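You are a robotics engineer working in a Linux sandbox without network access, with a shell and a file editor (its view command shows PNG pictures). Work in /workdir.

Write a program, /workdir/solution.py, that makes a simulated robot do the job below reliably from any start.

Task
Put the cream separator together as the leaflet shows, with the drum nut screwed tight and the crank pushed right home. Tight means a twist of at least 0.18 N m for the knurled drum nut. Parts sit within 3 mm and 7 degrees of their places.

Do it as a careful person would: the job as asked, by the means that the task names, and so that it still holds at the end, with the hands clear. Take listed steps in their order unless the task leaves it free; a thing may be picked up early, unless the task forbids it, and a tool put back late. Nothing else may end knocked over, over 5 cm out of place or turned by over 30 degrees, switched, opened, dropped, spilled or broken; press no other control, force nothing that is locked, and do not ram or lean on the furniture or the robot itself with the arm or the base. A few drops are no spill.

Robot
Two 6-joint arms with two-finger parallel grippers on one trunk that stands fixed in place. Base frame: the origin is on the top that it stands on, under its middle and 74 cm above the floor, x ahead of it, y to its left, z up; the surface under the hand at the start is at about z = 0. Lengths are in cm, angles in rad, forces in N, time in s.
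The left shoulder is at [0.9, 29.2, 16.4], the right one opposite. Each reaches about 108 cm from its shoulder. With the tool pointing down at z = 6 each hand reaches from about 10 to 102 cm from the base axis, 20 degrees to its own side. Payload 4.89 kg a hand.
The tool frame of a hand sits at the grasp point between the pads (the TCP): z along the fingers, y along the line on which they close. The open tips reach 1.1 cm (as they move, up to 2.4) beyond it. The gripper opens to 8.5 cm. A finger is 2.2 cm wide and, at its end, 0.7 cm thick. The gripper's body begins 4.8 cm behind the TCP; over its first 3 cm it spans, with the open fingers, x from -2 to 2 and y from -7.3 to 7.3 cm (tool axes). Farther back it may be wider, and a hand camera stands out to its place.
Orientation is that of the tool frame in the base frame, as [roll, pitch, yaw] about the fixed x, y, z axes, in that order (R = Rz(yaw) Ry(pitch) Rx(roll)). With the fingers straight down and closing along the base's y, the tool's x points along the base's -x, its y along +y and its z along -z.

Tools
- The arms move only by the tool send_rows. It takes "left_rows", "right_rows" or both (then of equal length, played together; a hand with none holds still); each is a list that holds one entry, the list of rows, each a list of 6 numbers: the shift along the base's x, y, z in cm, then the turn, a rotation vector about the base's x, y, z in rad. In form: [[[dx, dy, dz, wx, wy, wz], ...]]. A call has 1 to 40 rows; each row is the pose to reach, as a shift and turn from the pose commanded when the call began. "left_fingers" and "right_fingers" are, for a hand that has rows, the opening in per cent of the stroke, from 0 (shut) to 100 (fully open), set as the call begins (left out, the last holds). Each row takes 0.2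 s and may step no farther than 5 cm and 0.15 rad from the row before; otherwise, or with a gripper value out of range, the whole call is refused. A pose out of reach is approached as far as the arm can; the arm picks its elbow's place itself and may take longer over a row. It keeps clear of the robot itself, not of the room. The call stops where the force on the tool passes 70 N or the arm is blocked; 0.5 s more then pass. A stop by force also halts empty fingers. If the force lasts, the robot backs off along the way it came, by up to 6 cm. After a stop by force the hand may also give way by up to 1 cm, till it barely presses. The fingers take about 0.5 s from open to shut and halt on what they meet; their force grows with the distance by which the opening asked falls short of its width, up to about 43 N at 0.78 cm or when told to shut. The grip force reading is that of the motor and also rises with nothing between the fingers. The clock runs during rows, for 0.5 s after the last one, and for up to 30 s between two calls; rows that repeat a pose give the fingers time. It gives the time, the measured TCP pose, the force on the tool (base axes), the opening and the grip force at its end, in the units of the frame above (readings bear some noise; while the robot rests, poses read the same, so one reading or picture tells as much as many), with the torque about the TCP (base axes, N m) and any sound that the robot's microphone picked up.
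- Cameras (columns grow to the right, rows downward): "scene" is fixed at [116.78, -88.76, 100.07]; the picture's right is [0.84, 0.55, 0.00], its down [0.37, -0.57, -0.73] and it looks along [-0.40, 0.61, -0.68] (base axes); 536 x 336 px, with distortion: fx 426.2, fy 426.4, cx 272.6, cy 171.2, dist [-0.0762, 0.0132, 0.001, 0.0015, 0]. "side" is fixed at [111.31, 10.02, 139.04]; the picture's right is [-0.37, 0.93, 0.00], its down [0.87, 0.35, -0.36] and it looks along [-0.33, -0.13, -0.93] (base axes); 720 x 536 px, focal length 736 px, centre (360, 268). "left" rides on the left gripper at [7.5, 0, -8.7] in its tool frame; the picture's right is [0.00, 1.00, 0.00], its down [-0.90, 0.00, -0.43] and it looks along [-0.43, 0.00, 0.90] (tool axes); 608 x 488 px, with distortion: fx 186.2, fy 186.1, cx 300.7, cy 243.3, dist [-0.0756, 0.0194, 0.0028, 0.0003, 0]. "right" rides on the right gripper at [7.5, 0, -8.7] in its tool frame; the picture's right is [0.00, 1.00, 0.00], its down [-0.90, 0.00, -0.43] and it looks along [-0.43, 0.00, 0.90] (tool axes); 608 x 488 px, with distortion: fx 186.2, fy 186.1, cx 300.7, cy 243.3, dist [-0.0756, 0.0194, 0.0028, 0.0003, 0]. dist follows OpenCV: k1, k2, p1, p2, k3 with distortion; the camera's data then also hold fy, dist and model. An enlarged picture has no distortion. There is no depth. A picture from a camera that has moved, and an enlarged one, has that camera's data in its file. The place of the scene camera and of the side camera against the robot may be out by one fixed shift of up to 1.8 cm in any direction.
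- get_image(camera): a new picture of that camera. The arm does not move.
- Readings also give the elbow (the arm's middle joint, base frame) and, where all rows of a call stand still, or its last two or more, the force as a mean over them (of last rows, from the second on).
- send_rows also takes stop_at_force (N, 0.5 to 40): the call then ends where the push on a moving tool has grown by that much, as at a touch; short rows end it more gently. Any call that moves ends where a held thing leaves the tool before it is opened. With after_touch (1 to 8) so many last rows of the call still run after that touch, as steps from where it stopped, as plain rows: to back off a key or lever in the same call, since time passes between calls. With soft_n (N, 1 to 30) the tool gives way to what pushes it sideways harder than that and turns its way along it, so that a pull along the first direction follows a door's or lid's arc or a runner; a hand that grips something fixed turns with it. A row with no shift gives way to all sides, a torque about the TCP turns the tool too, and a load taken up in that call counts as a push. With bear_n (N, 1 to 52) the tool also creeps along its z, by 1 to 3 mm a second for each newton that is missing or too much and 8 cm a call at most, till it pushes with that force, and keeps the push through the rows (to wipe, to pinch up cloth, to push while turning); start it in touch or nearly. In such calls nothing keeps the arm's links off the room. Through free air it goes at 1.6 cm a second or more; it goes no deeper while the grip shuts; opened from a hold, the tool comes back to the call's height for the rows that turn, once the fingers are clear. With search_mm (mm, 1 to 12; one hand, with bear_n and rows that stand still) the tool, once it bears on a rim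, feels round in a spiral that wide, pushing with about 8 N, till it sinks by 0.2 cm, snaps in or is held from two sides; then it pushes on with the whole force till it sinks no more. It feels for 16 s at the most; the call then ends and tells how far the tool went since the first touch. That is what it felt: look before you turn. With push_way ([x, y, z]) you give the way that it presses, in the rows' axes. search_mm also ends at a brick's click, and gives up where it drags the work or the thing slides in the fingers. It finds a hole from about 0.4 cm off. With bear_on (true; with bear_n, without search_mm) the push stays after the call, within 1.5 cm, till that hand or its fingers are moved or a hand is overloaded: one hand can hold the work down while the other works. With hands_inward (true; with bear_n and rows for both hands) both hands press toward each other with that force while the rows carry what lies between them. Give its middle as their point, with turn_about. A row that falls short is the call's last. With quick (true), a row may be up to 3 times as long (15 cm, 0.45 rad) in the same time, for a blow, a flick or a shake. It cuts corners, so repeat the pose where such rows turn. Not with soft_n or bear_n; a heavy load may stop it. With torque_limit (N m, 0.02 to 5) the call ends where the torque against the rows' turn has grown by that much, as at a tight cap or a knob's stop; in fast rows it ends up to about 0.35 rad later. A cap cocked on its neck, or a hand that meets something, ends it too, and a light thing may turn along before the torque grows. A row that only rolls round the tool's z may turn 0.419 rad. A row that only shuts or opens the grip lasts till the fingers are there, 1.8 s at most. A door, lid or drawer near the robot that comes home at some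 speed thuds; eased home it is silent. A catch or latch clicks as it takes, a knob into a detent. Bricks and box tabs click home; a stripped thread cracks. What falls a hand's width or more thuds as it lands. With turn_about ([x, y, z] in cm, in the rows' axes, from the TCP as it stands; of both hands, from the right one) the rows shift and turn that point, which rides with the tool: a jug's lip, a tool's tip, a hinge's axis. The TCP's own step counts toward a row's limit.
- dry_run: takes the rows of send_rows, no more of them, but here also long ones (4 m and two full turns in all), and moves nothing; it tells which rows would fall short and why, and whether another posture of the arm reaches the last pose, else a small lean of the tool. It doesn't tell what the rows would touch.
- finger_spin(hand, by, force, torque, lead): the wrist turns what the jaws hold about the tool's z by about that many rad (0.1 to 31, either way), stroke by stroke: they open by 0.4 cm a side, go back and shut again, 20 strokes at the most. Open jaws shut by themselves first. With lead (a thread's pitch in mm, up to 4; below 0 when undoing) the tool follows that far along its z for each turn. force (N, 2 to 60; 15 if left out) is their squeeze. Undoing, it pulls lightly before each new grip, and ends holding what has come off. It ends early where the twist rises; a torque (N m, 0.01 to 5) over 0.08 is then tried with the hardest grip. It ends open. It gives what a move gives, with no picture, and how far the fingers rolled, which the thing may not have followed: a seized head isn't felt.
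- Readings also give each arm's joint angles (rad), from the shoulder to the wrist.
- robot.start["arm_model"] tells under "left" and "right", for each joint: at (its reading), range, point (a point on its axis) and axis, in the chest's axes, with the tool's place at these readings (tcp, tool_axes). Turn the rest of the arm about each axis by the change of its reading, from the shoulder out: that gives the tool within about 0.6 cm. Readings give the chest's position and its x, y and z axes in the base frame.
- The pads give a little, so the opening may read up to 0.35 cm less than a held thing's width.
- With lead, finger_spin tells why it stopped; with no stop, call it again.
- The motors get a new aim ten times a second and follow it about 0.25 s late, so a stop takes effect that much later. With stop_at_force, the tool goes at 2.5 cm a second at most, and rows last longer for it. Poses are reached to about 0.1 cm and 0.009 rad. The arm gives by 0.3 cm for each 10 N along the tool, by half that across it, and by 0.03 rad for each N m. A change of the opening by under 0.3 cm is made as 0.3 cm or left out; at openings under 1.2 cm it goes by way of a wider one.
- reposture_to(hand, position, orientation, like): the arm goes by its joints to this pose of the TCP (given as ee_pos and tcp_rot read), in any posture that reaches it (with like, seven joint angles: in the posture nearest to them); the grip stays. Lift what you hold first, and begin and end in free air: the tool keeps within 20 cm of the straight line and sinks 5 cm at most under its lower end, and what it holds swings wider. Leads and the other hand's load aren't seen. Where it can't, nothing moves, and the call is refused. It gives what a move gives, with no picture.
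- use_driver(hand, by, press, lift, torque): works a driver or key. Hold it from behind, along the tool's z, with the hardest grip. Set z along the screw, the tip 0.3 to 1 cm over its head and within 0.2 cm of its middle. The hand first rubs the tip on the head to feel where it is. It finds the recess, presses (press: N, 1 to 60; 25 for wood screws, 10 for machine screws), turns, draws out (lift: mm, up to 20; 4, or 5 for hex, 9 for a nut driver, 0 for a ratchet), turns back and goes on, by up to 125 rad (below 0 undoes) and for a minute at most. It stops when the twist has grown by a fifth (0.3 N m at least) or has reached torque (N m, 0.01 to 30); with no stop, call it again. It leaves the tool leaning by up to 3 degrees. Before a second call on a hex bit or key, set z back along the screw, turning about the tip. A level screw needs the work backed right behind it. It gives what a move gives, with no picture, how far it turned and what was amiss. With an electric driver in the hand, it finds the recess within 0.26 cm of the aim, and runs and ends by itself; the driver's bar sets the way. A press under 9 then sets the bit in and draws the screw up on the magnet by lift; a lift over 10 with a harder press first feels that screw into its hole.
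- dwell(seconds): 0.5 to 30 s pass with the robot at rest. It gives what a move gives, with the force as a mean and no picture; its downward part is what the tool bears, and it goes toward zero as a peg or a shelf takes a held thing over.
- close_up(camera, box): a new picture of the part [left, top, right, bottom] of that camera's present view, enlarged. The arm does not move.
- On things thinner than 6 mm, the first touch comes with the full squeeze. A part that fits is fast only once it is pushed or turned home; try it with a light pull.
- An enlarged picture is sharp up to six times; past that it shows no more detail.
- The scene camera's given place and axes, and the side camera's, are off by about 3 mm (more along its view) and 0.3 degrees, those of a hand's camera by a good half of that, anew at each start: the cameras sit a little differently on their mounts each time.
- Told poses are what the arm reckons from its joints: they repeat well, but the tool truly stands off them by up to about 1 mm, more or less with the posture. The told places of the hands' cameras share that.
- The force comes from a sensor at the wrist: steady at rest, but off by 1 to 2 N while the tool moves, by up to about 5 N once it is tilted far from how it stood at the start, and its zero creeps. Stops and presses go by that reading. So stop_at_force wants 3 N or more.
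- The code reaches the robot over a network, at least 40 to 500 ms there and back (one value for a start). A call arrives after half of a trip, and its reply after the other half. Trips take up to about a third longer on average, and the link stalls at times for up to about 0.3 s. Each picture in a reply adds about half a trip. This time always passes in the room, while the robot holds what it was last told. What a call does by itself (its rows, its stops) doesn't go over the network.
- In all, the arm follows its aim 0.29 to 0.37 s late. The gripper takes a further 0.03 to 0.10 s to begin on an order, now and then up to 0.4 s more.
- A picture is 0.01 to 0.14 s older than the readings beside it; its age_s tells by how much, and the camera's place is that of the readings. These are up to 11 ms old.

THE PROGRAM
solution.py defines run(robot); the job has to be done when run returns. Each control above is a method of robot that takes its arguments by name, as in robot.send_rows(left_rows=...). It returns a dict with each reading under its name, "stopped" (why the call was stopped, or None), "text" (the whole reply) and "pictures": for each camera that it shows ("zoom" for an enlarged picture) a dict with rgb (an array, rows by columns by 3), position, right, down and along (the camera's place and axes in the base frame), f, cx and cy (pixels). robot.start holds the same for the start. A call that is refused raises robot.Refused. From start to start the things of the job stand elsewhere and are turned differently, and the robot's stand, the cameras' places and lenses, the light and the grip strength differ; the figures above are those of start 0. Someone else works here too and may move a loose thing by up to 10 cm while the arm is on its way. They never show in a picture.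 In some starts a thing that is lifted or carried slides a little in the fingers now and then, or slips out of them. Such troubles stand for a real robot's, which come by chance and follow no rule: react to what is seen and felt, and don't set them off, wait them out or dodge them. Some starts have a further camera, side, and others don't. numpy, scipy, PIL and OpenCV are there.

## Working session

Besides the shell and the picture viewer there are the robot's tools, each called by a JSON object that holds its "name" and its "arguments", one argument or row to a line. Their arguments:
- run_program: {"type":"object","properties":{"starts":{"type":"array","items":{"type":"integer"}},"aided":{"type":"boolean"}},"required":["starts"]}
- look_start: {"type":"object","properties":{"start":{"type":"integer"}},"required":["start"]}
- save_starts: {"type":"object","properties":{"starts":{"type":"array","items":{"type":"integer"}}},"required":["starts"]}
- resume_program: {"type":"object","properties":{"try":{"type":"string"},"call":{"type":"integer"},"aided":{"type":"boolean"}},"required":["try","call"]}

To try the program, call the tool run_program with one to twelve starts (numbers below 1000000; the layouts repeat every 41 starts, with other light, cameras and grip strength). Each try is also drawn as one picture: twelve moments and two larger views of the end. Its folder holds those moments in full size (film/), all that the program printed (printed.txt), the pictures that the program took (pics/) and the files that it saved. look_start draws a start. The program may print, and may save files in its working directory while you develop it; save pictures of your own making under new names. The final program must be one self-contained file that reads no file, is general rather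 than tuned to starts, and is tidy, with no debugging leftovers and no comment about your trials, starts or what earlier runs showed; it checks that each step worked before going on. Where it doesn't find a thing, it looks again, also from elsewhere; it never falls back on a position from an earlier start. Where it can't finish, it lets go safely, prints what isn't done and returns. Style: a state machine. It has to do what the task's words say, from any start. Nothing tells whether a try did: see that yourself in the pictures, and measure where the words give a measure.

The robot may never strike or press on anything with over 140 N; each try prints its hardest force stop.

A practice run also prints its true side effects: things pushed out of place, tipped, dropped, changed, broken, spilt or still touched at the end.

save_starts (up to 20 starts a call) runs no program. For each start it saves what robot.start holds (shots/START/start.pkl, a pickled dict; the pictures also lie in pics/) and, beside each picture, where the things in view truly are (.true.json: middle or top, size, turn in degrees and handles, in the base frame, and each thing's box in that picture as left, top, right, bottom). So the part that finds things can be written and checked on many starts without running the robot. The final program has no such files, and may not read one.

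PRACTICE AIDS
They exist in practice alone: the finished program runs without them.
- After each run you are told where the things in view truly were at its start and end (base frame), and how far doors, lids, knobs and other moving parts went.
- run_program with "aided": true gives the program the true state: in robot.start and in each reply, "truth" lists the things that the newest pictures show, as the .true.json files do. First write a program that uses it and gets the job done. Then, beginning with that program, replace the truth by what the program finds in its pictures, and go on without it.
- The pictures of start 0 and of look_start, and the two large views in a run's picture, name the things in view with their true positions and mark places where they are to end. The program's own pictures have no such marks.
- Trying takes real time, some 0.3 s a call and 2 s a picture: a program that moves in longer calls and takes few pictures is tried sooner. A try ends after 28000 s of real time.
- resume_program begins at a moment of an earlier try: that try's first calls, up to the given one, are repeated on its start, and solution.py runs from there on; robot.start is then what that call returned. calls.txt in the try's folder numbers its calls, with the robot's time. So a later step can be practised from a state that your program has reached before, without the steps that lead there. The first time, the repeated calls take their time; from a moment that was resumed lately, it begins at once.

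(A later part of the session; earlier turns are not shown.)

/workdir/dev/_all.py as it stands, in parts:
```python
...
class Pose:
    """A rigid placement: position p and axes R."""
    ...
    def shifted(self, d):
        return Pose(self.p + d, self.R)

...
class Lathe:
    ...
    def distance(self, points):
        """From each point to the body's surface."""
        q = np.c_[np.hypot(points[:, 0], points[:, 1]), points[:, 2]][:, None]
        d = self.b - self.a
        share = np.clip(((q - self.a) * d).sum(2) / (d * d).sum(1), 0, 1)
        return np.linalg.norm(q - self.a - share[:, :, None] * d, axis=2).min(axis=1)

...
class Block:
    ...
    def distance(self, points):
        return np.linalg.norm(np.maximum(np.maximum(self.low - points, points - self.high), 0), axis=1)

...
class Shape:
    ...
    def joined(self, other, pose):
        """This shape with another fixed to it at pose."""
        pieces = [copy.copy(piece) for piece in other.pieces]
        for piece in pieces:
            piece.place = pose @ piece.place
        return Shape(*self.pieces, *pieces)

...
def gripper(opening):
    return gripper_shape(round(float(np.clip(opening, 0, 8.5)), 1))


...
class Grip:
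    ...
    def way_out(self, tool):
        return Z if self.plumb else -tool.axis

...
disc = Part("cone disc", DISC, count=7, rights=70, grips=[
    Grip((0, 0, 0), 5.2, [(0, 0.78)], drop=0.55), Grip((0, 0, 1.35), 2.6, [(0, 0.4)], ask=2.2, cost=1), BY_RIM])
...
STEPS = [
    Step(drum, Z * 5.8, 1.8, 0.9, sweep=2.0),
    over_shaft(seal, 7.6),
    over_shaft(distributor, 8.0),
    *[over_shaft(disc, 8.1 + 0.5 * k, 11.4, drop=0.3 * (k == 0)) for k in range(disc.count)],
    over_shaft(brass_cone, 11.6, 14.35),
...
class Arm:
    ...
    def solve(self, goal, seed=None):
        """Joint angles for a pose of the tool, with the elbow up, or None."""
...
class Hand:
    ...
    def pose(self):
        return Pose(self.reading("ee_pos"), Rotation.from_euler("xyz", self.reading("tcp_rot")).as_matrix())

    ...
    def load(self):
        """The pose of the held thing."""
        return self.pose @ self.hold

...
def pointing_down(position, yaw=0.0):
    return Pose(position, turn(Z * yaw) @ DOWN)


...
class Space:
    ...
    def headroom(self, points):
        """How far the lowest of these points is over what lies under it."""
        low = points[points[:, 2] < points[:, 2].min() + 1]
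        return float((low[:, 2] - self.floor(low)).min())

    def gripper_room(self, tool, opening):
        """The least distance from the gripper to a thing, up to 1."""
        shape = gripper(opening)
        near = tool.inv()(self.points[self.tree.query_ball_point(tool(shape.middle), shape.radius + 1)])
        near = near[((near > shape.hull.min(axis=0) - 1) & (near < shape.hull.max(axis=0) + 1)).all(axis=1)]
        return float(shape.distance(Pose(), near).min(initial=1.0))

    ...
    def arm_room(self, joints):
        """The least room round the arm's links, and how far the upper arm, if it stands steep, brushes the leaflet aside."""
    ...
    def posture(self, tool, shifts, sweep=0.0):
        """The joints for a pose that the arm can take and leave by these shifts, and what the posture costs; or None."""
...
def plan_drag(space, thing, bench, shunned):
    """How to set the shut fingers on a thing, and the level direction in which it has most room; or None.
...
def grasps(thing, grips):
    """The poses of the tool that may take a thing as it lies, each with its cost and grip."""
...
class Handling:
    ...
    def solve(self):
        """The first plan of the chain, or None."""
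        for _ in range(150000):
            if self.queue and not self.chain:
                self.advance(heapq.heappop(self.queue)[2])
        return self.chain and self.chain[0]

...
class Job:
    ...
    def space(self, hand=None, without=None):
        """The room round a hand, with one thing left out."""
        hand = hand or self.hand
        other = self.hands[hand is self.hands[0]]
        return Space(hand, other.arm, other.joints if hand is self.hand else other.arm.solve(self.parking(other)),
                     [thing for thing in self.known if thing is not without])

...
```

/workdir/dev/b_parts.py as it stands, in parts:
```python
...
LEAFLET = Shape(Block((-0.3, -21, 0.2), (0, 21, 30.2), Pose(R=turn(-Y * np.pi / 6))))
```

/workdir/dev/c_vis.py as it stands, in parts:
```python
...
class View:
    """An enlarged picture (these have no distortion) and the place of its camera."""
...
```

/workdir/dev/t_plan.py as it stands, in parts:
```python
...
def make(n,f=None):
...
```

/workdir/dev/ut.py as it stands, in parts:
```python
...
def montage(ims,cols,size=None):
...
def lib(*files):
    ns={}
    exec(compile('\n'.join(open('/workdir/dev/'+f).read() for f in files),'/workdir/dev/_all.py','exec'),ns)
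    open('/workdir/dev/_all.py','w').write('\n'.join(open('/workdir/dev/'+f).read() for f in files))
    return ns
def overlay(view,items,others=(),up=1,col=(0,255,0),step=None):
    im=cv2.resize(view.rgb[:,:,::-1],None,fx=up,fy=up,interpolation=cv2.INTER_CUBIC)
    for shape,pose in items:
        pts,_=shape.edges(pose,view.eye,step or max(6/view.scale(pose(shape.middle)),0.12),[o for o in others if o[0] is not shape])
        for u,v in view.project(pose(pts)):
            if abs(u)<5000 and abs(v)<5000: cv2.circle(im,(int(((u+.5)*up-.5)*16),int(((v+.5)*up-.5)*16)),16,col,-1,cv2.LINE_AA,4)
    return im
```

View /workdir/runs/039_start10/film/07_887s.png

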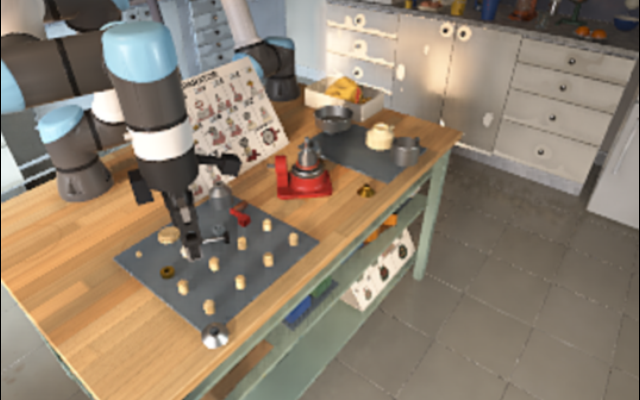

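```bash
cd /workdir/dev; cat t_plan.py; cat t_why.py; sed -n 1,20p /workdir/runs/039_start10/log.txt | cut -c1-200; grep -n -E "^(CHOOSE|APPROACH)" -A1 /workdir/runs/039_start10/log.txt | head -70 | cut -c1-150
```

```text
# offline planning test on surveyed layouts
import os; os.environ['OMP_NUM_THREADS']='1'; os.environ['OPENBLAS_NUM_THREADS']='1'
import sys; sys.path.insert(0,'/workdir/dev')
from ut import *
globals().update(G:=lib('a_geom.py','b_parts.py','b_table.py','c_vis.py','f_find.py','d_arm.py','e_hand.py','g_plan.py','h_job.py'))
import pickle,time
from multiprocessing import Pool
class Fake:
    class Refused(Exception): pass
    def __init__(s,n): s.start=pickle.load(open(f'/workdir/shots/{n%41}/start.pkl','rb'))
def put(h,P,j=None):
    j=h.arm.solve(P,j); L=h.link.last=dict(h.link.last)
    L[h.side+'_ee_pos']=P.p; L[h.side+'_tcp_rot']=Rotation.from_matrix(P.R).as_euler('xyz'); L[h.side+'_joint angles']=np.insert(j,2,0)
def make(n,f=None):
    J=Job(Fake(n)); PB={p.name:p for p in PARTS+FIXTURES+[stand]}
    th=[Thing(PB[nm],Pose(p,R),s) for nm,p,R,s in pickle.load(open(f or f'/workdir/surveys/{n}_found.pkl','rb'))]
    J.fixtures=[t for t in th if t.part in FIXTURES]; J.machine=[t for t in th if t.part is stand][0]; J.loose=[t for t in th if t.part in PARTS]
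    for t in J.fixtures+[J.machine]: t.pose.p[2]=0
    if not f: J.fixtures+=[Thing(pedestal,t.pose) for t in J.fixtures if t.part is tray]
    u=np.vstack([t.points[:,:2] for t in th if t.part is not tub]); J.bench=np.array([u.min(0)-[0,4],u.max(0)+[0,4]])
    for h in J.hands: put(h,J.parking(h))
    if not f:
        P={t.part:t for t in J.fixtures}; P[mat].pose.p[0]=P[tray].pose.p[0]+12.5; J.fixtures.append(Thing(tub,P[mat].pose.shifted([-24,23,0])))
        if n in (7,13): P[leaflet].pose.p[1]={7:6.9,13:8.4}[n]
    sp=J.space()
    for t in J.loose:
        lv=min((0,.8,1.7),key=lambda z:abs(z-t.pose.p[2]))
        if t.pose.tilt<.07: t.pose=Pose([*t.pose.p[:2],lv],swing(t.pose.axis,Z)@t.pose.R)
        else: t.pose=t.pose.shifted(-Z*sp.headroom(t.points))
    def travel(goal,opening=None,joints=None):
        legs=plan_route(J.space(),goal,opening or 0.,joints)
        if legs is None: J.log.append('NOROUTE'); 
        put(J.hand,goal,joints); return True
    J.travel=travel; J.log=[]
    return J
def job(n):
    J=make(n); out=[]; T0=time.time()
    for s in STEPS[:int(os.environ.get('K',0))]:
        J.machine.shape=J.machine.shape.joined(s.part.shape,s.seat); J.loose.remove([t for t in J.loose if t.part is s.part][0]); J.done+=1
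    while J.done<len(STEPS):
        t0=time.time(); J.log=[]; st=J.choose(); name=J.step.part.name[:7]
        if st is State.APPROACH:
            h,p,t=J.hand,J.plan,J.target; J.stand_off(p,t,3.5); J.loose.remove(t)
            h.held,h.hold=t,p.hold; put(h,p.tool.shifted(Z*2.5),p.joints); h.link.last[h.side+'_gripper_width']=p.grip.width
            st=J.carry(); q=J.plan
            s='%s:%s%.1f/%.0f'%(name,h.side[0],p.cost,np.degrees(lean_of(p.tool)))+('>%.0f'%np.degrees(lean_of(q.tool)) if st is State.AIM else '>DOWN')
            if st is State.SET_DOWN:
                sp=J.space(); t.pose=h.load; q=J.best_set_down()
                if q:
                    J.travel(q.tool.shifted(Z*2),joints=q.joints); t.pose=q.tool@h.hold; s+='%.0f/t%.0f@%d,%d'%(np.degrees(lean_of(q.tool)),np.degrees(t.pose.tilt),*t.middle[:2])
                    if t.part.period==0: t.pose=Pose([*t.pose.p[:2],J.space().floor(t.pose.p[None])[0]],swing(t.pose.axis,Z)@t.pose.R)
                    else: t.pose=t.pose.shifted(-Z*.15)
                    J.loose.append(t); J.tries+=1
                    if J.tries<4: h.held=None; out.append(s+''.join(J.log)); continue
            h.held=None
        else: s=name+':NONE'
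        if time.time()-t0>3: s+='(%.0fs)'%(time.time()-t0)
        if J.log or 'NONE' in s or 'DOWN' in s or '(' in s or (name!='seal' and (p.cost>1.5 or lean_of(p.tool)>.5)) or J.tries: out.append(s+''.join(J.log))
        J.machine.shape=J.machine.shape.joined(J.step.part.shape,J.step.seat); J.done+=1; J.tries=0
    print(n,'%.0fs'%(time.time()-T0),' '.join(out),flush=True)
if __name__=='__main__':
    ns=[int(a) for a in sys.argv[1:]] or [0,3,7,12,13,20,21,25,28,31,34,38]
    Pool(2).map(job,ns,1)
from t_plan import *
import collections
def why(J,thing,hand,grips=None):
    sp=J.space(hand,thing); pose=thing.pose; C=collections.defaultdict(collections.Counter)
    if thing.part.period == 0 and pose.tilt > 0.05: pose = pose @ Pose(R=turn(Z * heading(np.cross(pose.R.T @ Z, Z))))
    spots=free_spots(sp,thing,J.bench)
    for gi,grip in enumerate(grips or thing.part.grips):
        for cost,local in grip.holds:
            tool=pose@local
            if not(lean_of(tool) < STEEPEST - 0.25 and abs(tool.R[2, 1]) < 0.45): continue
            c=C[gi,int(round(np.degrees(lean_of(tool))/15)*15),int(round(np.degrees(heading(tool.axis))/45)*45) if lean_of(tool)>.2 else 0]; out=grip.way_out(tool)
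            if min(sp.headroom(tool(gripper(w).hull)) for w in (grip.open, grip.width)) < 0.04: c['floor']+=1; continue
            if min(gripper(grip.open).distance(tool.shifted(out*d), thing.points).min() for d in (0, 1, 2.5)) < 0.03: c['own']+=1; continue
            if min(sp.gripper_room(tool.shifted(s),grip.open) for s in (0*out,2*out,4*out,2.5*Z))<.12: c['room']+=1; continue
            p=sp.posture(tool,[6*Z,6*out])
            if p is None: j=hand.arm.solve(tool); c['ik' if j is None else 'arm%.0f'%sp.arm_room(j)]+=1; continue
            hold=tool.inv()@pose
            if plan_seating(sp,grip,hold,J.step,J.machine.pose,p[0],good=9): c['SEAT']+=1; continue
            d=next(set_downs(sp,grip,hold,thing.part,thing.part.rests,spots,p[0],good=9),None); c['none' if d is None else 'down%d'%len(d[1])]+=1
    print(' ',thing.part.name,np.round(thing.middle),'x',np.round(thing.pose.R[:,0],1),'z',np.round(thing.pose.axis,1),hand.side)
    for k in sorted(C): print('    ',k,dict(C[k]))
def at(n,part,f=None):
    J=make(n,f); k=[s.part for s in STEPS].index(part); J.done=k
    for s in STEPS[:k]:
        J.machine.shape=J.machine.shape.joined(s.part.shape,s.seat); J.loose.remove([t for t in J.loose if t.part is s.part][0])
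    print(n,'stand',np.round(J.machine.pose.p),np.round(np.degrees(J.machine.pose.yaw)),'leaflet',np.round([t.pose.p for t in J.fixtures if t.part is leaflet][0]))
    return J
if __name__=='__main__':
    for a in sys.argv[1:]:
        n,p=a.split(':'); J=at(int(n),G[p])
        for h in J.hands[:1]: why(J,[t for t in J.loose if t.part is G[p]][0],h)
SURVEY drum bottom right t=0 c0
    c2  {left_fingers: 100.0} -> [32.99, 8.01, 52.0] w8.53 F[1.4, -0.1, -1.5] T[0.0, 0.2, 0.01]  
    c4  {left_fingers: 100.0} -> [57.02, 32.02, 42.0] w8.53 F[0.8, -0.9, -0.8] T[0.1, 0.11, 0.01]  
    c9  {left_fingers: 100.0} -> [53.0, 8.93, 41.98] w8.53 F[1.4, -0.3, 0.1] T[0.04, 0.22, 0.0]  
    c15  {right_fingers: 100.0} -> [57.03, -32.0, 41.99] w8.53 F[0.0, 0.7, 0.0] T[-0.12, -0.01, 0.0]  
    c20  {right_fingers: 100.0} -> [53.0, -9.02, 42.01] w8.53 F[0.2, 0.3, -0.1] T[-0.04, 0.01, 0.0]  
    c26  {left_fingers: 100.0} -> [56.37, -2.5, 26.9] w8.53 F[1.1, 0.1, 0.4] T[-0.01, 0.16, -0.01]  
    c28  {left_fingers: 100.0} -> [56.49, -2.45, 14.98] w8.53 F[0.8, 0.1, 0.3] T[-0.01, 0.1, 0.01]  
    c30  {left_fingers: 100.0} -> [56.33, -2.45, 14.95] w8.53 F[1.1, -0.6, -0.2] T[0.09, 0.14, -0.01]  
    c32  {left_fingers: 100.0} -> [56.51, -2.49, 26.99] w8.53 F[0.3, 0.0, -1.0] T[-0.02, 0.02, -0.02]  
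    c34  {left_fingers: 100.0} -> [56.42, -2.47, 26.92] w8.53 F[0.8, 0.0, 0.4] T[0.0, 0.11, -0.02]  
    c36  {left_fingers: 100.0} -> [56.38, -2.5, 14.97] w8.53 F[0.3, -0.6, 0.3] T[0.08, 0.04, 0.01]  
    c39  {right_fingers: 100.0} -> [56.54, -2.38, 26.96] w8.53 F[0.3, 0.1, 0.2] T[-0.02, 0.02, 0.01]  
    c41  {right_fingers: 100.0} -> [56.59, -2.39, 15.0] w8.53 F[0.2, 0.1, -0.2] T[-0.02, 0.02, 0.0]  
    c43  {right_fingers: 100.0} -> [56.49, -2.41, 14.92] w8.53 F[0.4, 0.5, -0.4] T[-0.07, 0.04, 0.0]  
    c45  {right_fingers: 100.0} -> [56.54, -2.36, 26.94] w8.53 F[0.2, 0.5, -0.6] T[-0.07, 0.01, -0.02]  
    c47  {right_fingers: 100.0} -> [56.55, -2.38, 26.93] w8.53 F[0.5, 0.1, -0.5] T[-0.02, 0.05, -0.01]  
    c49  {right_fingers: 100.0} -> [56.53, -2.4, 14.99] w8.53 F[0.5, 0.4, -0.7] T[-0.06, 0.04, -0.01]  
   calib right [0.17, 0.04, 0.25] [0.1, -0.01, -0.03]
   calib left [0.02, -0.12, -0.14] [-0.07, -0.02, -0.01]
22:CHOOSE drum bottom right t=108 c50
23-      plan right cost 0.70 lean 1 [33.37, -36.43, 9.29] j [-0.3, -0.4, 2.6, 2.1, 1.6, -1.6] cpu 0.5
24:APPROACH drum bottom right t=108 c50
25-    c51  {right_fingers: 25.88} -> [33.4, -36.44, 15.73] w2.23 F[0.6, 0.6, -0.3] T[-0.08, 0.07, 0.01]  
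--
53:CHOOSE seal right t=183 c69
54-      plan right cost 3.95 lean 45 [43.58, -37.28, 4.95] j [-0.0, 0.4, 1.9, 1.6, 1.9, -0.4] cpu 4.1
55:APPROACH seal right t=183 c69
56-    c70  {right_fingers: 15.29} -> [43.55, -37.32, 8.14] w1.30 F[-2.5, 0.0, 0.4] T[-0.04, -0.33, 0.17]  
--
67:APPROACH seal right t=224 c79
68-    c80  {right_fingers: 15.29} -> [43.59, -43.13, 8.9] w1.30 F[-1.4, 0.7, -1.1] T[-0.06, -0.06, -0.02]  
--
93:CHOOSE distributor right t=272 c96
94-      plan right cost 0.21 lean 1 [46.21, -31.22, 5.54] j [-0.1, 0.1, 2.3, 2.4, 1.6, 0.5] cpu 0.2
95:APPROACH distributor right t=272 c96
96-    c97  {right_fingers: 31.76} -> [46.27, -31.27, 11.29] w2.66 F[0.4, 0.5, -0.4] T[-0.06, 0.02, 0.0]  
--
121:CHOOSE cone disc right t=309 c111
122-      plan right cost 1.97 lean 0 [69.31, -23.31, 4.92] j [0.1, 0.6, 1.6, 2.2, 1.6, -0.4] cpu 1.1
123:APPROACH cone disc right t=309 c111
124-    c112  {right_fingers: 42.35} -> [69.34, -23.31, 9.04] w3.56 F[0.7, 0.4, -0.4] T[-0.06, 0.08, 0.0]  
--
149:CHOOSE cone disc right t=351 c126
150-      plan right cost 1.79 lean 0 [60.97, -31.73, 4.95] j [-0.1, 0.4, 1.9, 2.3, 1.6, -0.8] cpu 0.9
151:APPROACH cone disc right t=351 c126
152-    c127  {right_fingers: 42.35} -> [60.9, -31.66, 9.02] w3.60 F[-0.2, 0.3, 0.0] T[-0.06, -0.05, -0.01]  
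--
177:CHOOSE cone disc right t=393 c141
178-      plan right cost 1.22 lean 0 [69.32, -31.66, 4.95] j [-0.0, 0.5, 1.7, 2.2, 1.6, 1.0] cpu 0.7
179:APPROACH cone disc right t=393 c141
180-    c142  {right_fingers: 42.35} -> [69.34, -31.68, 8.99] w3.60 F[0.0, 0.2, -0.4] T[-0.04, -0.02, 0.0]  
--
205:CHOOSE cone disc right t=430 c156
206-      plan right cost 1.25 lean 0 [61.01, -40.11, 4.92] j [-0.2, 0.4, 2.0, 2.3, 1.6, -1.3] cpu 0.6
207:APPROACH cone disc right t=430 c156
208-    c157  {right_fingers: 42.35} -> [60.96, -40.11, 8.97] w3.56 F[0.0, -0.5, -0.4] T[0.07, -0.01, 0.0]  
--
233:CHOOSE cone disc right t=469 c171
234-      plan right cost 1.21 lean 0 [69.43, -40.11, 4.85] j [-0.2, 0.5, 1.7, 2.2, 1.6, 0.1] cpu 0.6
235:APPROACH cone disc right t=469 c171
236-    c172  {right_fingers: 42.35} -> [69.45, -40.13, 8.88] w3.60 F[0.5, -0.1, -0.3] T[0.01, 0.07, 0.0]  
--
261:CHOOSE cone disc right t=511 c186
262-      plan right cost 1.20 lean 13 [59.95, -54.81, 3.27] j [-0.6, 0.4, 1.9, 2.2, 1.4, 1.0] cpu 0.2
263:APPROACH cone disc right t=511 c186
264-    c187  {right_fingers: 42.35} -> [63.49, -45.25, 9.07] w3.60 F[0.2, -0.2, -0.4] T[0.04, 0.03, -0.02]  
--
290:CHOOSE cone disc right t=560 c204
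291-      plan right cost 0.15 lean 0 [56.56, -2.5, 14.1] j [0.5, 0.4, 1.6, 2.0, 1.6, 0.8] cpu 9.1
--
306:CHOOSE cone disc right t=617 c216
307-      plan right cost 0.15 lean 0 [56.56, -2.5, 14.1] j [0.5, 0.4, 1.6, 2.0, 1.6, 0.8] cpu 8.8
--
322:CHOOSE cone disc right t=675 c228
323-      plan right cost 0.15 lean 0 [56.56, -2.5, 14.1] j [0.5, 0.4, 1.6, 2.0, 1.6, 0.8] cpu 8.8
--
340:CHOOSE cone disc right t=734 c240
341-      plan right cost 0.15 lean 0 [56.56, -2.5, 14.1] j [0.5, 0.4, 1.6, 2.0, 1.6, 0.8] cpu 8.6
--
358:CHOOSE cone disc right t=799 c252
359-      plan right cost 0.15 lean 0 [56.56, -2.5, 14.1] j [0.5, 0.4, 1.6, 2.0, 1.6, 0.8] cpu 8.3
--
374:CHOOSE cone disc right t=862 c264
375-      plan right cost 0.15 lean 0 [56.56, -2.5, 14.1] j [0.5, 0.4, 1.6, 2.0, 1.6, 0.8] cpu 8.5
--
390:CHOOSE cone disc right t=920 c276
391-      plan right cost 0.15 lean 0 [56.56, -2.5, 14.1] j [0.5, 0.4, 1.6, 2.0, 1.6, 0.8] cpu 8.6
--
408:CHOOSE cone disc right t=978 c288
```

```bash
cd /workdir/dev; ls /workdir/shots | tr '\n' ' '; cat > t_w10.py <<'E'
from t_plan import *
import collections
J=make(10,'/workdir/runs/039_start10/found.pkl')
K=9
for s in STEPS[:K]:
    J.machine.shape=J.machine.shape.joined(s.part.shape,s.seat); J.done+=1
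    J.loose.remove([t for t in J.loose if t.part is s.part and t.pose.p[0]<73][0])
t=[t for t in J.loose if t.part is disc][0]
print(t.pose.p,t.pose.axis,J.bench)
th=pickle.load(open('/workdir/runs/039_start10/loc03.pkl','rb'))
print([x for x in th['truth'] if 'disc' in x['name'] and x['centre'][0]>70])
t.pose=Pose([74.25,-51.8,0.41],t.pose.R)
h=J.hands[0]; sp=J.space(h,t)
C=collections.Counter()
for c,tool,grip in grasps(t,disc.grips):
    out=grip.way_out(tool); k=disc.grips.index(grip)
    if min(sp.headroom(tool(gripper(w).hull)) for w in (grip.open, grip.width)) < 0.04: C[k,'floor']+=1; continue
    if min(gripper(grip.open).distance(tool.shifted(out*d), t.points).min() for d in (0, 1, 2.5)) < 0.03: C[k,'own']+=1; continue
    if min(sp.gripper_room(tool.shifted(s),grip.open) for s in (0*out,2*out,4*out,2.5*Z))<.12: C[k,'room']+=1; continue
    p=sp.posture(tool,[6*Z,6*out])
    if p is None:
        j=h.arm.solve(tool); C[k,'ik' if j is None else 'arm%.0f,%.0f'%sp.arm_room(j)]+=1; continue
    C[k,'ok']+=1
print(sorted(C.items()))
print(plan_drag(sp,t,J.bench,[]))
P=pointing_down(np.r_[74.25,-51.8,4.5],0); j=h.arm.solve(P); print(j, sp.arm_room(j), sp.gripper_room(P,0))
E
python3 t_w10.py
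```

```text
0 1 10 11 12 13 14 15 16 17 18 19 2 20 21 22 23 24 25 26 27 28 29 3 30 31 32 33 34 35 36 37 38 39 4 5 6 7 8 9 [ 74.26387336 -51.6046148    0.57356518] [ 0.19955758 -0.09468437  0.9753008 ] [[ 21.00506399 -60.60550901]
 [ 76.81145428  44.62400405]]
[{'name': 'cone disc', 'centre': [74.5, -51.8, 1.3], 'size': [5.2, 5.2, 1.6], 'yaw': 112.0, 'tilt': 12, 'foot_top_z': [-0.2, 2.8]}]
[((0, 'floor'), 24), ((1, 'arm-0,0'), 23), ((1, 'ik'), 1), ((2, 'arm0,0'), 1), ((2, 'floor'), 1298), ((2, 'ik'), 1)]
None
[-0.33884948  0.6335192   1.53195751  2.16546904  1.57083986 -0.33852921] (0.3568420247695272, 0.0) 1.0
```

```bash
cd /workdir/dev; cat ut.py; ls /workdir/runs/039_start9/pics | head -5; for d in /workdir/runs/039_start*; do echo $d $(grep -o -E "leaflet \[[^;]*;" $d/log.txt | head -1); done; cat c_vis.py
```

```text
import json,glob,cv2,numpy as np,sys,os
def load(path):
    d=json.load(open(path.replace('.png','.json')))
    for k in ('position','right','down','along','dist'):
        if k in d: d[k]=np.array(d[k],float)
    d['rgb']=cv2.imread(path)[:,:,::-1].copy(); return d
def montage(ims,cols,size=None):
    if size: ims=[cv2.resize(i,size,interpolation=cv2.INTER_AREA) for i in ims]
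    H=max(i.shape[0] for i in ims); W=max(i.shape[1] for i in ims)
    rows=(len(ims)+cols-1)//cols
    o=np.zeros((rows*H,cols*W,3),np.uint8)
    for k,i in enumerate(ims):
        if i.ndim==2: i=cv2.cvtColor(i,cv2.COLOR_GRAY2BGR)
        o[k//cols*H:k//cols*H+i.shape[0],k%cols*W:k%cols*W+i.shape[1]]=i
    return o
if __name__=='__main__':
    out=sys.argv[1]; cols=int(sys.argv[2]); sc=float(sys.argv[3]); ims=[]
    for f in sys.argv[4:]:
        i=cv2.imread(f); i=cv2.resize(i,None,fx=sc,fy=sc,interpolation=cv2.INTER_AREA if sc<1 else cv2.INTER_CUBIC)
        cv2.putText(i,os.path.basename(f)[:-4],(3,14),0,0.45,(0,255,255),1); ims.append(i)
    cv2.imwrite(out,montage(ims,cols))
def ray(p,u,v):
    d=p['along']+p['right']*(u-p['cx'])/p['f']+p['down']*(v-p['cy'])/p['f']; return d/np.linalg.norm(d)
def tri(*a):
    A=np.zeros((3,3)); b=np.zeros(3)
    for p,u,v in a:
        d=ray(p,u,v); M=np.eye(3)-np.outer(d,d); A+=M; b+=M@p['position']
    return np.linalg.solve(A,b)
def onz(p,u,v,z):
    d=ray(p,u,v); return p['position']+d*(z-p['position'][2])/d[2]
def lib(*files):
    ns={}
    exec(compile('\n'.join(open('/workdir/dev/'+f).read() for f in files),'/workdir/dev/_all.py','exec'),ns)
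    open('/workdir/dev/_all.py','w').write('\n'.join(open('/workdir/dev/'+f).read() for f in files))
    return ns
def overlay(view,items,others=(),up=1,col=(0,255,0),step=None):
    im=cv2.resize(view.rgb[:,:,::-1],None,fx=up,fy=up,interpolation=cv2.INTER_CUBIC)
    for shape,pose in items:
        pts,_=shape.edges(pose,view.eye,step or max(6/view.scale(pose(shape.middle)),0.12),[o for o in others if o[0] is not shape])
        for u,v in view.project(pose(pts)):
            if abs(u)<5000 and abs(v)<5000: cv2.circle(im,(int(((u+.5)*up-.5)*16),int(((v+.5)*up-.5)*16)),16,col,-1,cv2.LINE_AA,4)
    return im
000_left.json
000_left.png
000_right.json
000_right.png
000_scene.json
/workdir/runs/039_start1 leaflet [27.97, 12.1, 0.06] y1 t0.0 0.34;
/workdir/runs/039_start10 leaflet [37.13, -8.37, -0.01] y2 t0.0 0.36;
/workdir/runs/039_start11 leaflet [32.29, 12.69, 0.03] y-1 t0.0 0.39;
/workdir/runs/039_start14 leaflet [37.7, 11.03, -0.0] y1 t0.0 0.25;
/workdir/runs/039_start2 leaflet [37.3, 11.6, -0.01] y-2 t0.0 0.30;
/workdir/runs/039_start4 leaflet [37.83, -4.45, 0.01] y2 t0.0 0.27;
/workdir/runs/039_start5 leaflet [32.24, -1.09, -0.01] y-0 t0.0 0.42;
/workdir/runs/039_start6 leaflet [37.79, -2.77, 0.01] y0 t0.0 0.31;
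/workdir/runs/039_start8 leaflet [32.11, 6.74, 0.02] y2 t0.0 0.28;
/workdir/runs/039_start9 leaflet [36.86, -10.2, 0.01] y-1 t0.0 0.25;

# ------------------------------------------------------------------ vision

PIXEL_MIDDLE = 0.5
WIDE = (0.4, 0.2, 0.1, 0.05, 0.025)  # blurs for a fit from a rough guess


class View:
    """An enlarged picture (these have no distortion) and the place of its camera."""

    def __init__(self, picture, correction=None, known=None):
        self.rgb = np.ascontiguousarray(picture["rgb"])
        right, along = unit(picture["right"]), unit(picture["along"])
        right = unit(right - along * (right @ along))
        self.camera = Pose(picture["position"], np.c_[right, np.cross(along, right), along])
        if correction is not None:
            self.camera = self.camera @ correction
        self.f, self.centre = float(picture["f"]), np.array([picture["cx"], picture["cy"]], float) - PIXEL_MIDDLE
        self.size = np.array(self.rgb.shape[1::-1])
        self.known = np.ones(self.rgb.shape[:2], bool) if known is None else known
        self.blinds = []  # shapes and poses that hide a part of the picture

    def tone(self):
        return cv2.GaussianBlur(cv2.sqrt(self.rgb + np.float32(8)), (0, 0), 0.8)

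    def grain(self):
        slope = np.linalg.norm(self.tone[::4, 2::4] - self.tone[::4, :-2:4], axis=2) / 2
        return float(np.quantile(np.r_[slope[self.known[::4, 2::4]], 1], 0.4)) + 0.02

    @property
    def eye(self):
        return self.camera.p

    def project(self, points):
        q = (np.asarray(points, float) - self.camera.p) @ self.camera.R
        return self.centre + self.f * q[..., :2] / np.maximum(q[..., 2:], 1e-3)

    def rays(self, pixels):
        q = (np.asarray(pixels, float) - self.centre) / self.f
        return np.concatenate([q, np.ones_like(q[..., :1])], -1) @ self.camera.R.T

    def on_plane(self, pixels, height):
        rays = self.rays(pixels)
        return self.eye + rays * (height - self.eye[2]) / rays[..., 2:]

    def scale(self, point):
        """Pixels to the cm at this point."""
        return self.f / max((point - self.eye) @ self.camera.axis, 1.0)

    def shows(self, pixels, margin=3):
        inside = ((pixels >= margin) & (pixels <= self.size - 1 - margin)).all(axis=-1)
        column, row = np.moveaxis(np.clip(pixels, 0, self.size - 1).astype(int), -1, 0)
        return inside & self.known[row, column]

    def sample(self, image, pixels):
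        pixels = np.asarray(pixels, np.float32)
        flat = pixels.reshape(len(pixels), -1, 2)
        values = cv2.remap(image, flat, None, cv2.INTER_LINEAR, borderMode=cv2.BORDER_REPLICATE)
        return values.reshape(pixels.shape[:-1] + image.shape[2:])

    def edge_profiles(self, pixels, normals, reach):
        """How clear an edge is (0 to 1) at each whole step of -reach..reach pixels along the normals."""
        along = normals[:, ::-1] * [1, -1]
        grid = (pixels[:, None, None] + np.arange(-reach - 2, reach + 3)[:, None, None] * normals[:, None, None]
                + np.array([-2.0, 0.0, 2.0])[:, None] * along[:, None, None])
        tone = self.sample(self.tone, grid)
        mean = tone.mean(axis=2)
        across = np.linalg.norm(mean[:, 2:] - mean[:, :-2], axis=2) / 2
        lengthwise = np.linalg.norm(tone[:, 1:-1, 2] - tone[:, 1:-1, 0], axis=2) / 4
        before, here, after = across[:, :-2], across[:, 1:-1], across[:, 2:]
        peak = (here > before) & (here >= after)
        offset = np.arange(-reach, reach + 1) + 0.5 * (after - before) / np.maximum(2 * here - before - after, 1e-6) * peak
        strength = np.maximum(here - 1.5 * lengthwise[:, 1:-1] - self.grain, 0)
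        return offset, peak * strength / (strength + 2.5 * self.grain)


class Fit:
    """A shape's pose, with the share of its edges that the pictures confirm."""

    def __init__(self, pose, support=0.0, count=0):
        self.pose, self.support, self.count = pose, support, count


def seen_edges(shape, pose, view, others):
    return shape.edges(pose, view.eye, max(6.0 / view.scale(pose(shape.middle)), 0.12), [*view.blinds, *others])


def edge_terms(shape, pose, view, blur, model):
    """Pairs a shape's edges with the picture's: world points, pixel normals, offsets, weights and matches."""
    scale = view.scale(pose(shape.middle))
    points, ways = model
    world = pose(points)
    pixels = view.project(world)
    normals = unit(view.project(world + 0.01 * ways @ pose.R.T) - pixels)[:, ::-1] * [1, -1]
    inside = view.shows(pixels)
    if inside.sum() < 4:
        return None
    world, pixels, normals = world[inside], pixels[inside], normals[inside]
    sigma = max(blur * scale, 0.9)
    offset, clear = view.edge_profiles(pixels, normals, int(np.ceil(2.5 * sigma)))
    like = clear * np.exp(-0.5 * (offset / sigma) ** 2)
    total = like.sum(axis=1)
    return world, normals, (like * offset).sum(axis=1) / (total + 1e-9), total / (total + 0.25) / sigma ** 2, like.max(axis=1)


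def pixel_slopes(view, world, normals):
    """How far each point's image moves along its normal for a shift of the point."""
    q = (world - view.eye) @ view.camera.R
    slopes = np.c_[normals, -(normals * q[:, :2]).sum(axis=1) / q[:, 2]] * (view.f / q[:, 2:])
    return slopes @ view.camera.R.T


def align(shape, pose, views, free, others, blurs, frame):
    """Moves a shape till its edges lie on those of the pictures, from the widest blur to the finest."""
    start, free = pose, np.asarray(free, float)
    support, count = 0.0, 0
    for blur in blurs:
        models = [seen_edges(shape, pose, view, others) for view in views]
        for _ in range(6):
            drift = np.r_[(pose.p - start.p) @ frame, rotvec_of(pose.R @ start.R.T) @ frame] / np.maximum(free, 1e-9)
            H, g, likes = np.eye(6), -drift * (free > 0), [np.zeros(0)]
            for view, model in zip(views, models):
                terms = edge_terms(shape, pose, view, blur, model)
                if terms:
                    world, normals, offset, weight, like = terms
                    slopes = pixel_slopes(view, world, normals)
                    J = np.c_[slopes @ frame, np.cross(world - pose.p, slopes) @ frame] * free
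                    H, g = H + 0.25 * (J.T * weight) @ J, g + 0.25 * J.T @ (weight * offset)
                    likes.append(like)
            step = 1.4 * np.linalg.solve(H, g) * free
            pose = pose.shifted(frame @ step[:3]).turned(turn(frame @ step[3:]))
            likes = np.concatenate(likes)
            support, count = float(likes.mean()) if len(likes) else 0.0, len(likes)
            if np.linalg.norm(step[:3]) + shape.radius * np.linalg.norm(step[3:]) < 0.04 * blur:
                break
    return Fit(pose, support, count)


def fit_shape(shape, pose, views, free, others=(), blurs=WIDE[1:], frame=np.eye(3)):
    """Fits a shape to pictures. free gives how far its pose is in doubt: three shifts and turns in the axes of frame.

    The cameras' places disagree a little, so each picture is lined up by itself for the support of a fine fit.
    """
    fit = align(shape, pose, views, free, others, blurs, frame)
    if len(views) > 1 and blurs[-1] == WIDE[-1] and np.any(free):
        singles = [align(shape, fit.pose, [view], (0.06, 0.06, 0.06, 0, 0, 0), others, WIDE[-2:], frame) for view in views]
        fit.support = np.average([single.support for single in singles], weights=[single.count + 1e-9 for single in singles])
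    return fit


def fit_anew(shape, pose, views, free, others=(), frame=np.eye(3)):
    """The best fit from a pose that may be well off, and from poses strewn round it."""
    best, chance = fit_shape(shape, pose, views, free, others, frame=frame), np.random.default_rng(0)
    for attempt in range(13):
        if best.support > 0.55:
            break
        step = chance.normal(0, np.minimum(1.5 * np.array(free), np.repeat([0.35, 0.15], 3))) * (attempt > 0)
        fit = fit_shape(shape, pose.shifted(frame @ step[:3]).turned(turn(frame @ step[3:])), views, free, others, WIDE, frame)
        best = fit if fit.support > best.support + 0.03 else best
    return best


def calibrate(shape, pose, views):
    """Finds how a hand's camera truly sits on its mount, from views of one thing that stands level."""
    free = np.array([0.5, 0.5, 0.03, 0, 0, 0.05, 0.2, 0.2, 0.3, 0.004, 0.004, 0.004])
    told, total, correction = [view.camera for view in views], np.zeros(12), Pose()
    for blur in np.repeat([0.25, 0.15, 0.08, 0.04, 0.025], 4):
        H, g = np.eye(12), -total
        for view in views:
            terms = edge_terms(shape, pose, view, blur, seen_edges(shape, pose, view, ()))
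            if terms:
                world, normals, offset, weight, _ = terms
                slopes, R = pixel_slopes(view, world, normals), view.camera.R
                J = np.c_[slopes, np.cross(world - pose.p, slopes), -slopes @ R, -np.cross(world - view.eye, slopes) @ R]
                H, g = H + 0.02 * ((J * free).T * weight) @ (J * free), g + 0.02 * (J * free).T @ (weight * offset)
        step = np.linalg.solve(H, g)
        total, step = total + step, step * free
        pose, correction = pose.shifted(step[:3]).turned(turn(step[3:6])), correction @ Pose(step[6:9], turn(step[9:]))
        for view, camera in zip(views, told):
            view.camera = camera @ correction
    return pose, correction
```

```bash
cd /workdir/dev; ls /workdir/runs/039_start9/pics | head -14; cat > t_leaf.py <<'E'
from ut import *
globals().update(G:=lib('a_geom.py','b_parts.py','b_table.py','c_vis.py','f_find.py'))
import pickle
ims=[]
for n in (9,10,14,4,8,2):
    d=f'/workdir/runs/039_start{n}'
    f=sorted(glob.glob(d+'/pics/*zoom*.png'))[0]
    v=View(load(f)); 
    th=[x for x in pickle.load(open(d+'/found.pkl','rb')) if x[0]=='leaflet'][0]
    im=overlay(v,[(LEAFLET,Pose(th[1],th[2]))]); cv2.putText(im,str(n),(5,25),0,1,(0,255,255),2); ims.append(im)
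    print(f,v.size)
cv2.imwrite('/tmp/leaf.png',montage(ims,3))
E
python3 t_leaf.py
```

```text
000_left.json
000_left.png
000_right.json
000_right.png
000_scene.json
000_scene.png
000_side.json
000_side.png
004_zoom.json
004_zoom.png
006_zoom.json
006_zoom.png
007_zoom.json
007_zoom.png
/workdir/runs/039_start9/pics/004_zoom.png [608 486]
/workdir/runs/039_start10/pics/004_zoom.png [608 486]
/workdir/runs/039_start14/pics/004_zoom.png [608 486]
/workdir/runs/039_start4/pics/004_zoom.png [608 486]
/workdir/runs/039_start8/pics/004_zoom.png [608 486]
/workdir/runs/039_start2/pics/004_zoom.png [608 486]
```

View /tmp/leaf.png

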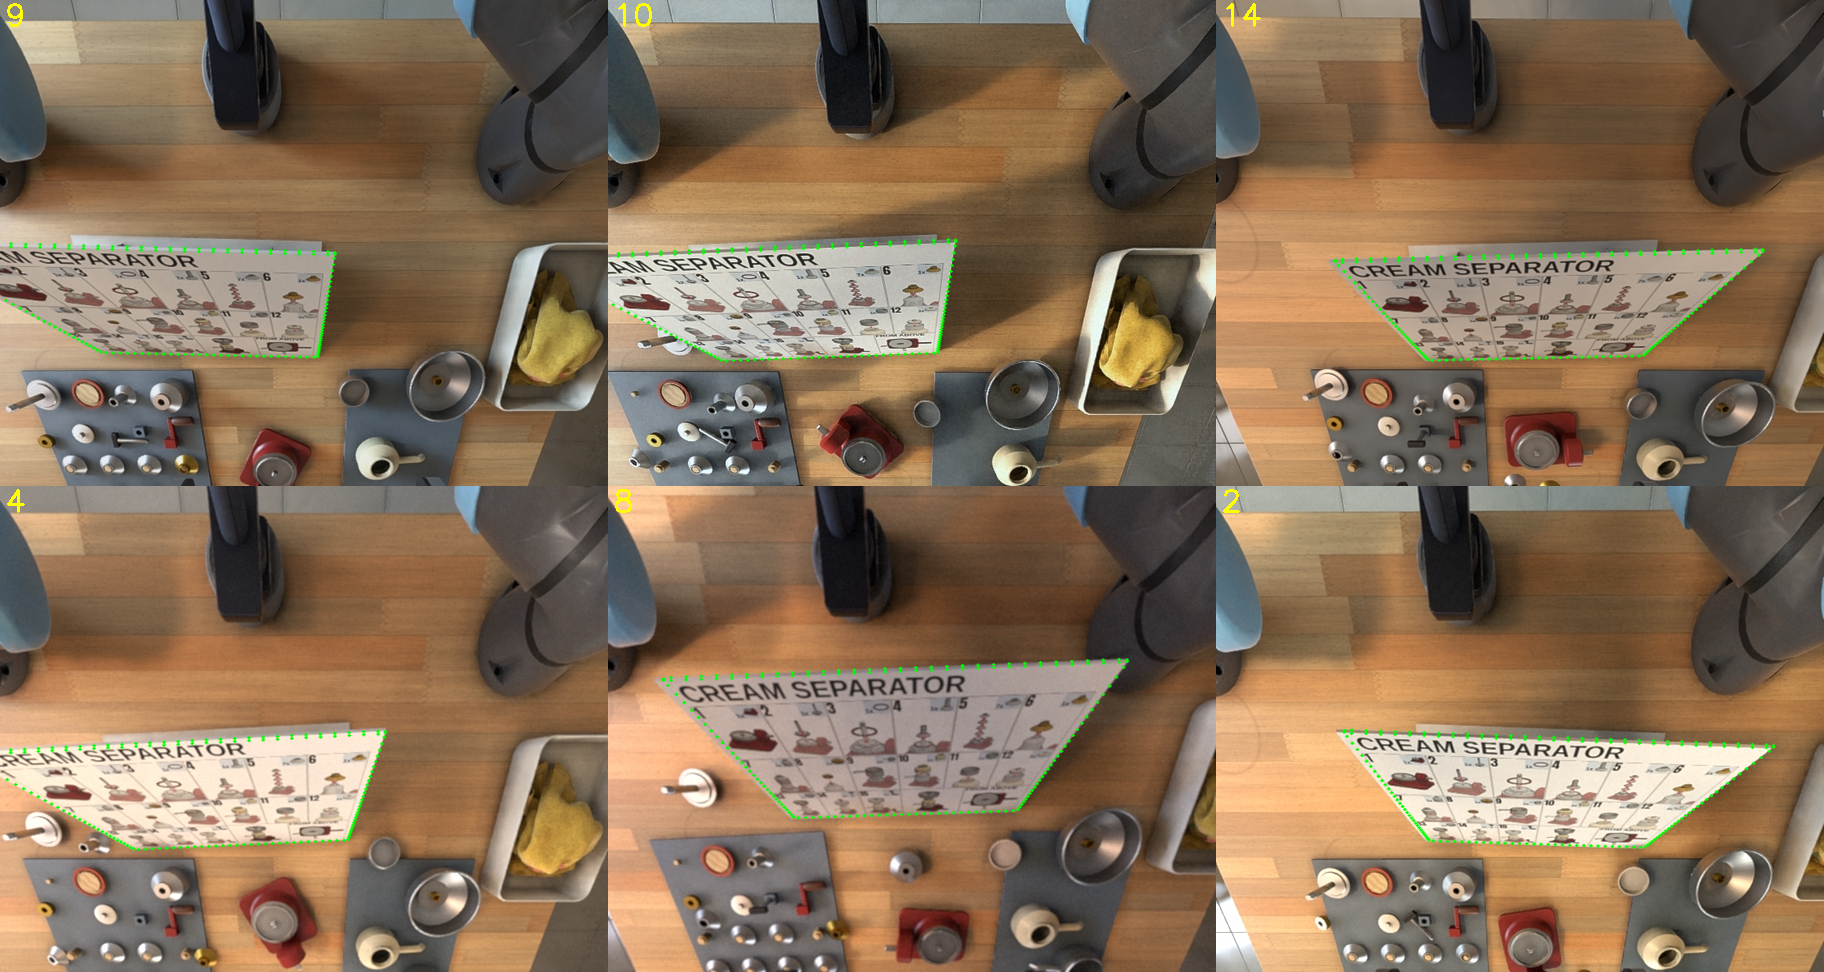

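```bash
cd /workdir/dev; grep -n -i -E "leant|lean(ed|s|ing)" /workdir/runs/039_start*/log.txt | grep -v "plan " | cut -c1-420 | head -20; grep -n -B12 -m1 -i "leant" /workdir/runs/039_start9/log.txt | cut -c1-260
```

```text
/workdir/runs/039_start1/log.txt:478:    c323  {left_fingers: 0.0} -> [62.96, 51.53, 7.29] w7.97 F[-0.0, -0.4, 0.9] T[0.03, 0.03, 0.03]  the left upper arm leant on something, up to 7 N
/workdir/runs/039_start1/log.txt:711:    c465  {stop_at_force: 4.0} -> [60.48, 18.77, 5.49] w0.90 F[-2.2, 0.1, 1.6] T[0.14, -0.06, 0.17] load [59.01, 16.3, 7.48] y10 t0.3 the left upper arm leant on something, up to 7 N
/workdir/runs/039_start11/log.txt:449:    c303  {left_fingers: 100.0} -> [66.44, 43.47, 11.24] w8.53 F[0.3, -0.7, -0.5] T[0.11, 0.02, 0.01]  the left upper arm leant on something, up to 4 N
/workdir/runs/039_start11/log.txt:456:    c307  {stop_at_force: 4.0} -> [66.74, 43.54, 7.35] w8.53 F[0.5, -1.2, 0.5] T[0.18, 0.04, 0.01]  the left upper arm leant on something, up to 4 N
/workdir/runs/039_start9/log.txt:343:    c245  {left_fingers: 72.94} -> [69.56, -12.69, 6.04] w6.23 F[-0.7, -1.7, 3.2] T[-0.04, 0.19, 0.15]  the left upper arm leant on something, up to 20 N
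/workdir/runs/039_start9/log.txt:345:    c247  {} -> [67.64, -9.58, 5.97] w6.23 F[-0.9, -0.5, 2.7] T[0.06, 0.22, 0.09]  the left upper arm leant on something, up to 19 N
/workdir/runs/039_start9/log.txt:349:    c249  {left_fingers: 72.94} -> [71.3, -10.92, 5.46] w6.23 F[-0.4, -0.7, 3.5] T[-0.18, 0.22, 0.08]  the left upper arm leant on something, up to 49 N | hardest press of base, trunk or arm so far: 49 N
/workdir/runs/039_start9/log.txt:350:    c250  {stop_at_force: 4.0} -> [71.98, -9.96, 5.93] w6.23 F[-0.2, -1.1, 3.7] T[-0.15, 0.27, 0.14]  the left upper arm leant on something, up to 73 N | hardest press of base, trunk or arm so far: 73 N | stopped in row 9 (left hand): the arm was blocked (upper arm on something outside); the commanded pose is now the measured one
/workdir/runs/039_start9/log.txt:351:    c251  {stop_at_force: 5.0} -> [72.5, -9.48, 5.83] w6.23 F[-0.3, -1.3, 2.9] T[-0.09, 0.21, 0.13]  the left upper arm leant on something, up to 70 N | hardest press of base, trunk or arm so far: 73 N | stopped in row 13 (left hand): the arm was blocked (upper arm on something outside); the commanded pose is now the measured one
/workdir/runs/039_start9/log.txt:352:    c252  {} -> [70.98, -11.35, 7.6] w6.23 F[0.4, -1.5, 3.1] T[-0.06, 0.28, 0.22]  the left upper arm leant on something, up to 25 N | hardest press of base, trunk or arm so far: 73 N
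/workdir/runs/039_start9/log.txt:357:    c253  {left_fingers: 72.94} -> [69.91, -12.39, 6.8] w6.23 F[-0.1, -1.1, 3.8] T[-0.17, 0.29, 0.16]  the left upper arm leant on something, up to 36 N | hardest press of base, trunk or arm so far: 73 N
/workdir/runs/039_start9/log.txt:359:    c255  {} -> [68.05, -9.61, 6.44] w6.23 F[-0.9, -2.3, 2.9] T[0.16, 0.23, 0.28]  the left upper arm leant on something, up to 37 N | hardest press of base, trunk or arm so far: 73 N
/workdir/runs/039_start9/log.txt:364:    c258  {stop_at_force: 4.0} -> [72.92, -8.91, 3.62] w6.23 F[-0.3, -1.4, 4.1] T[-0.14, 0.32, 0.18]  the left upper arm leant on something, up to 31 N | hardest press of base, trunk or arm so far: 73 N
/workdir/runs/039_start9/log.txt:365:    c259  {stop_at_force: 5.0} -> [73.01, -8.8, 3.38] w6.23 F[-0.5, -0.7, 3.6] T[-0.16, 0.25, 0.08]  the left upper arm leant on something, up to 36 N | hardest press of base, trunk or arm so far: 73 N
/workdir/runs/039_start9/log.txt:366:    c260  {left_fingers: 0.0} -> [73.05, -8.77, 3.41] w5.12 F[-1.3, -0.9, 3.9] T[-0.12, 0.1, 0.01]  the left upper arm leant on something, up to 39 N | hardest press of base, trunk or arm so far: 73 N
/workdir/runs/039_start9/log.txt:367:    c261  {} -> [73.01, -8.65, 5.52] w5.12 F[-0.2, -0.7, 2.7] T[-0.08, 0.21, 0.11] load [73.61, -7.97, 3.78] y-0 t179.8 the left upper arm leant on something, up to 39 N | hardest press of base, trunk or arm so far: 73 N
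/workdir/runs/039_start9/log.txt:519:    c350  {right_fingers: 72.94} -> [57.15, -8.19, 6.94] w6.17 F[-2.3, -2.8, -1.9] T[0.07, -0.36, 0.45]  the right forearm leant on something, up to 9 N | hardest press of base, trunk or arm so far: 73 N
/workdir/runs/039_start9/log.txt:524:    c352  {right_fingers: 72.94} -> [58.82, -9.72, 5.44] w6.17 F[-1.9, -2.4, -1.7] T[0.08, -0.31, 0.4]  the right forearm leant on something, up to 8 N | hardest press of base, trunk or arm so far: 73 N
331-RELEASE cone disc right t=617 c239
332-    c240  {right_fingers: 72.94} -> [60.77, 1.89, 12.69] w6.20 F[-0.4, -1.3, -0.4] T[0.18, -0.07, 0.1] load [60.7, 1.87, 10.91] y41 t0.2 
333-CHECK cone disc right t=621 c241
334-      onlook 1 [0.57, -0.59, -1.18] s0.43 n866 cpu0.2
335-      fit cone disc s0.58 n342 d[0.0, 0.0, 0.01] -> [60.65, 1.88, 10.59] y-26 t0.2 err [0.05, 0.08, -0.0] t0 #87
336-      fit cone disc s0.58 n342 d[0.0, -0.0, -0.49] -> [60.65, 1.88, 10.59] y-26 t0.2 err [0.05, 0.08, -0.0] t0 #88
337-      fit cone disc s0.58 n342 d[-0.0, -0.0, -0.99] -> [60.65, 1.88, 10.6] y-26 t0.2 err [0.04, 0.08, 0.0] t0 #89
338-      fit machine s0.46 n1796 d[0.0, 0.0, 0.0] -> [60.65, 1.88, -0.02] y-26 t0.0  #90
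339-      fit machine s0.51 n1521 d[0.0, 0.0, 0.0] -> [60.65, 1.88, -0.02] y-26 t0.0  #91
340-CHOOSE cone disc right t=621 c243
341-      plan left cost 31.21 lean 55 [72.93, -8.88, 2.34] j [0.7, 1.1, 0.9, 2.1, 2.5, -1.6] cpu 11.2
342-APPROACH cone disc left t=637 c244
343:    c245  {left_fingers: 72.94} -> [69.56, -12.69, 6.04] w6.23 F[-0.7, -1.7, 3.2] T[-0.04, 0.19, 0.15]  the left upper arm leant on something, up to 20 N
```

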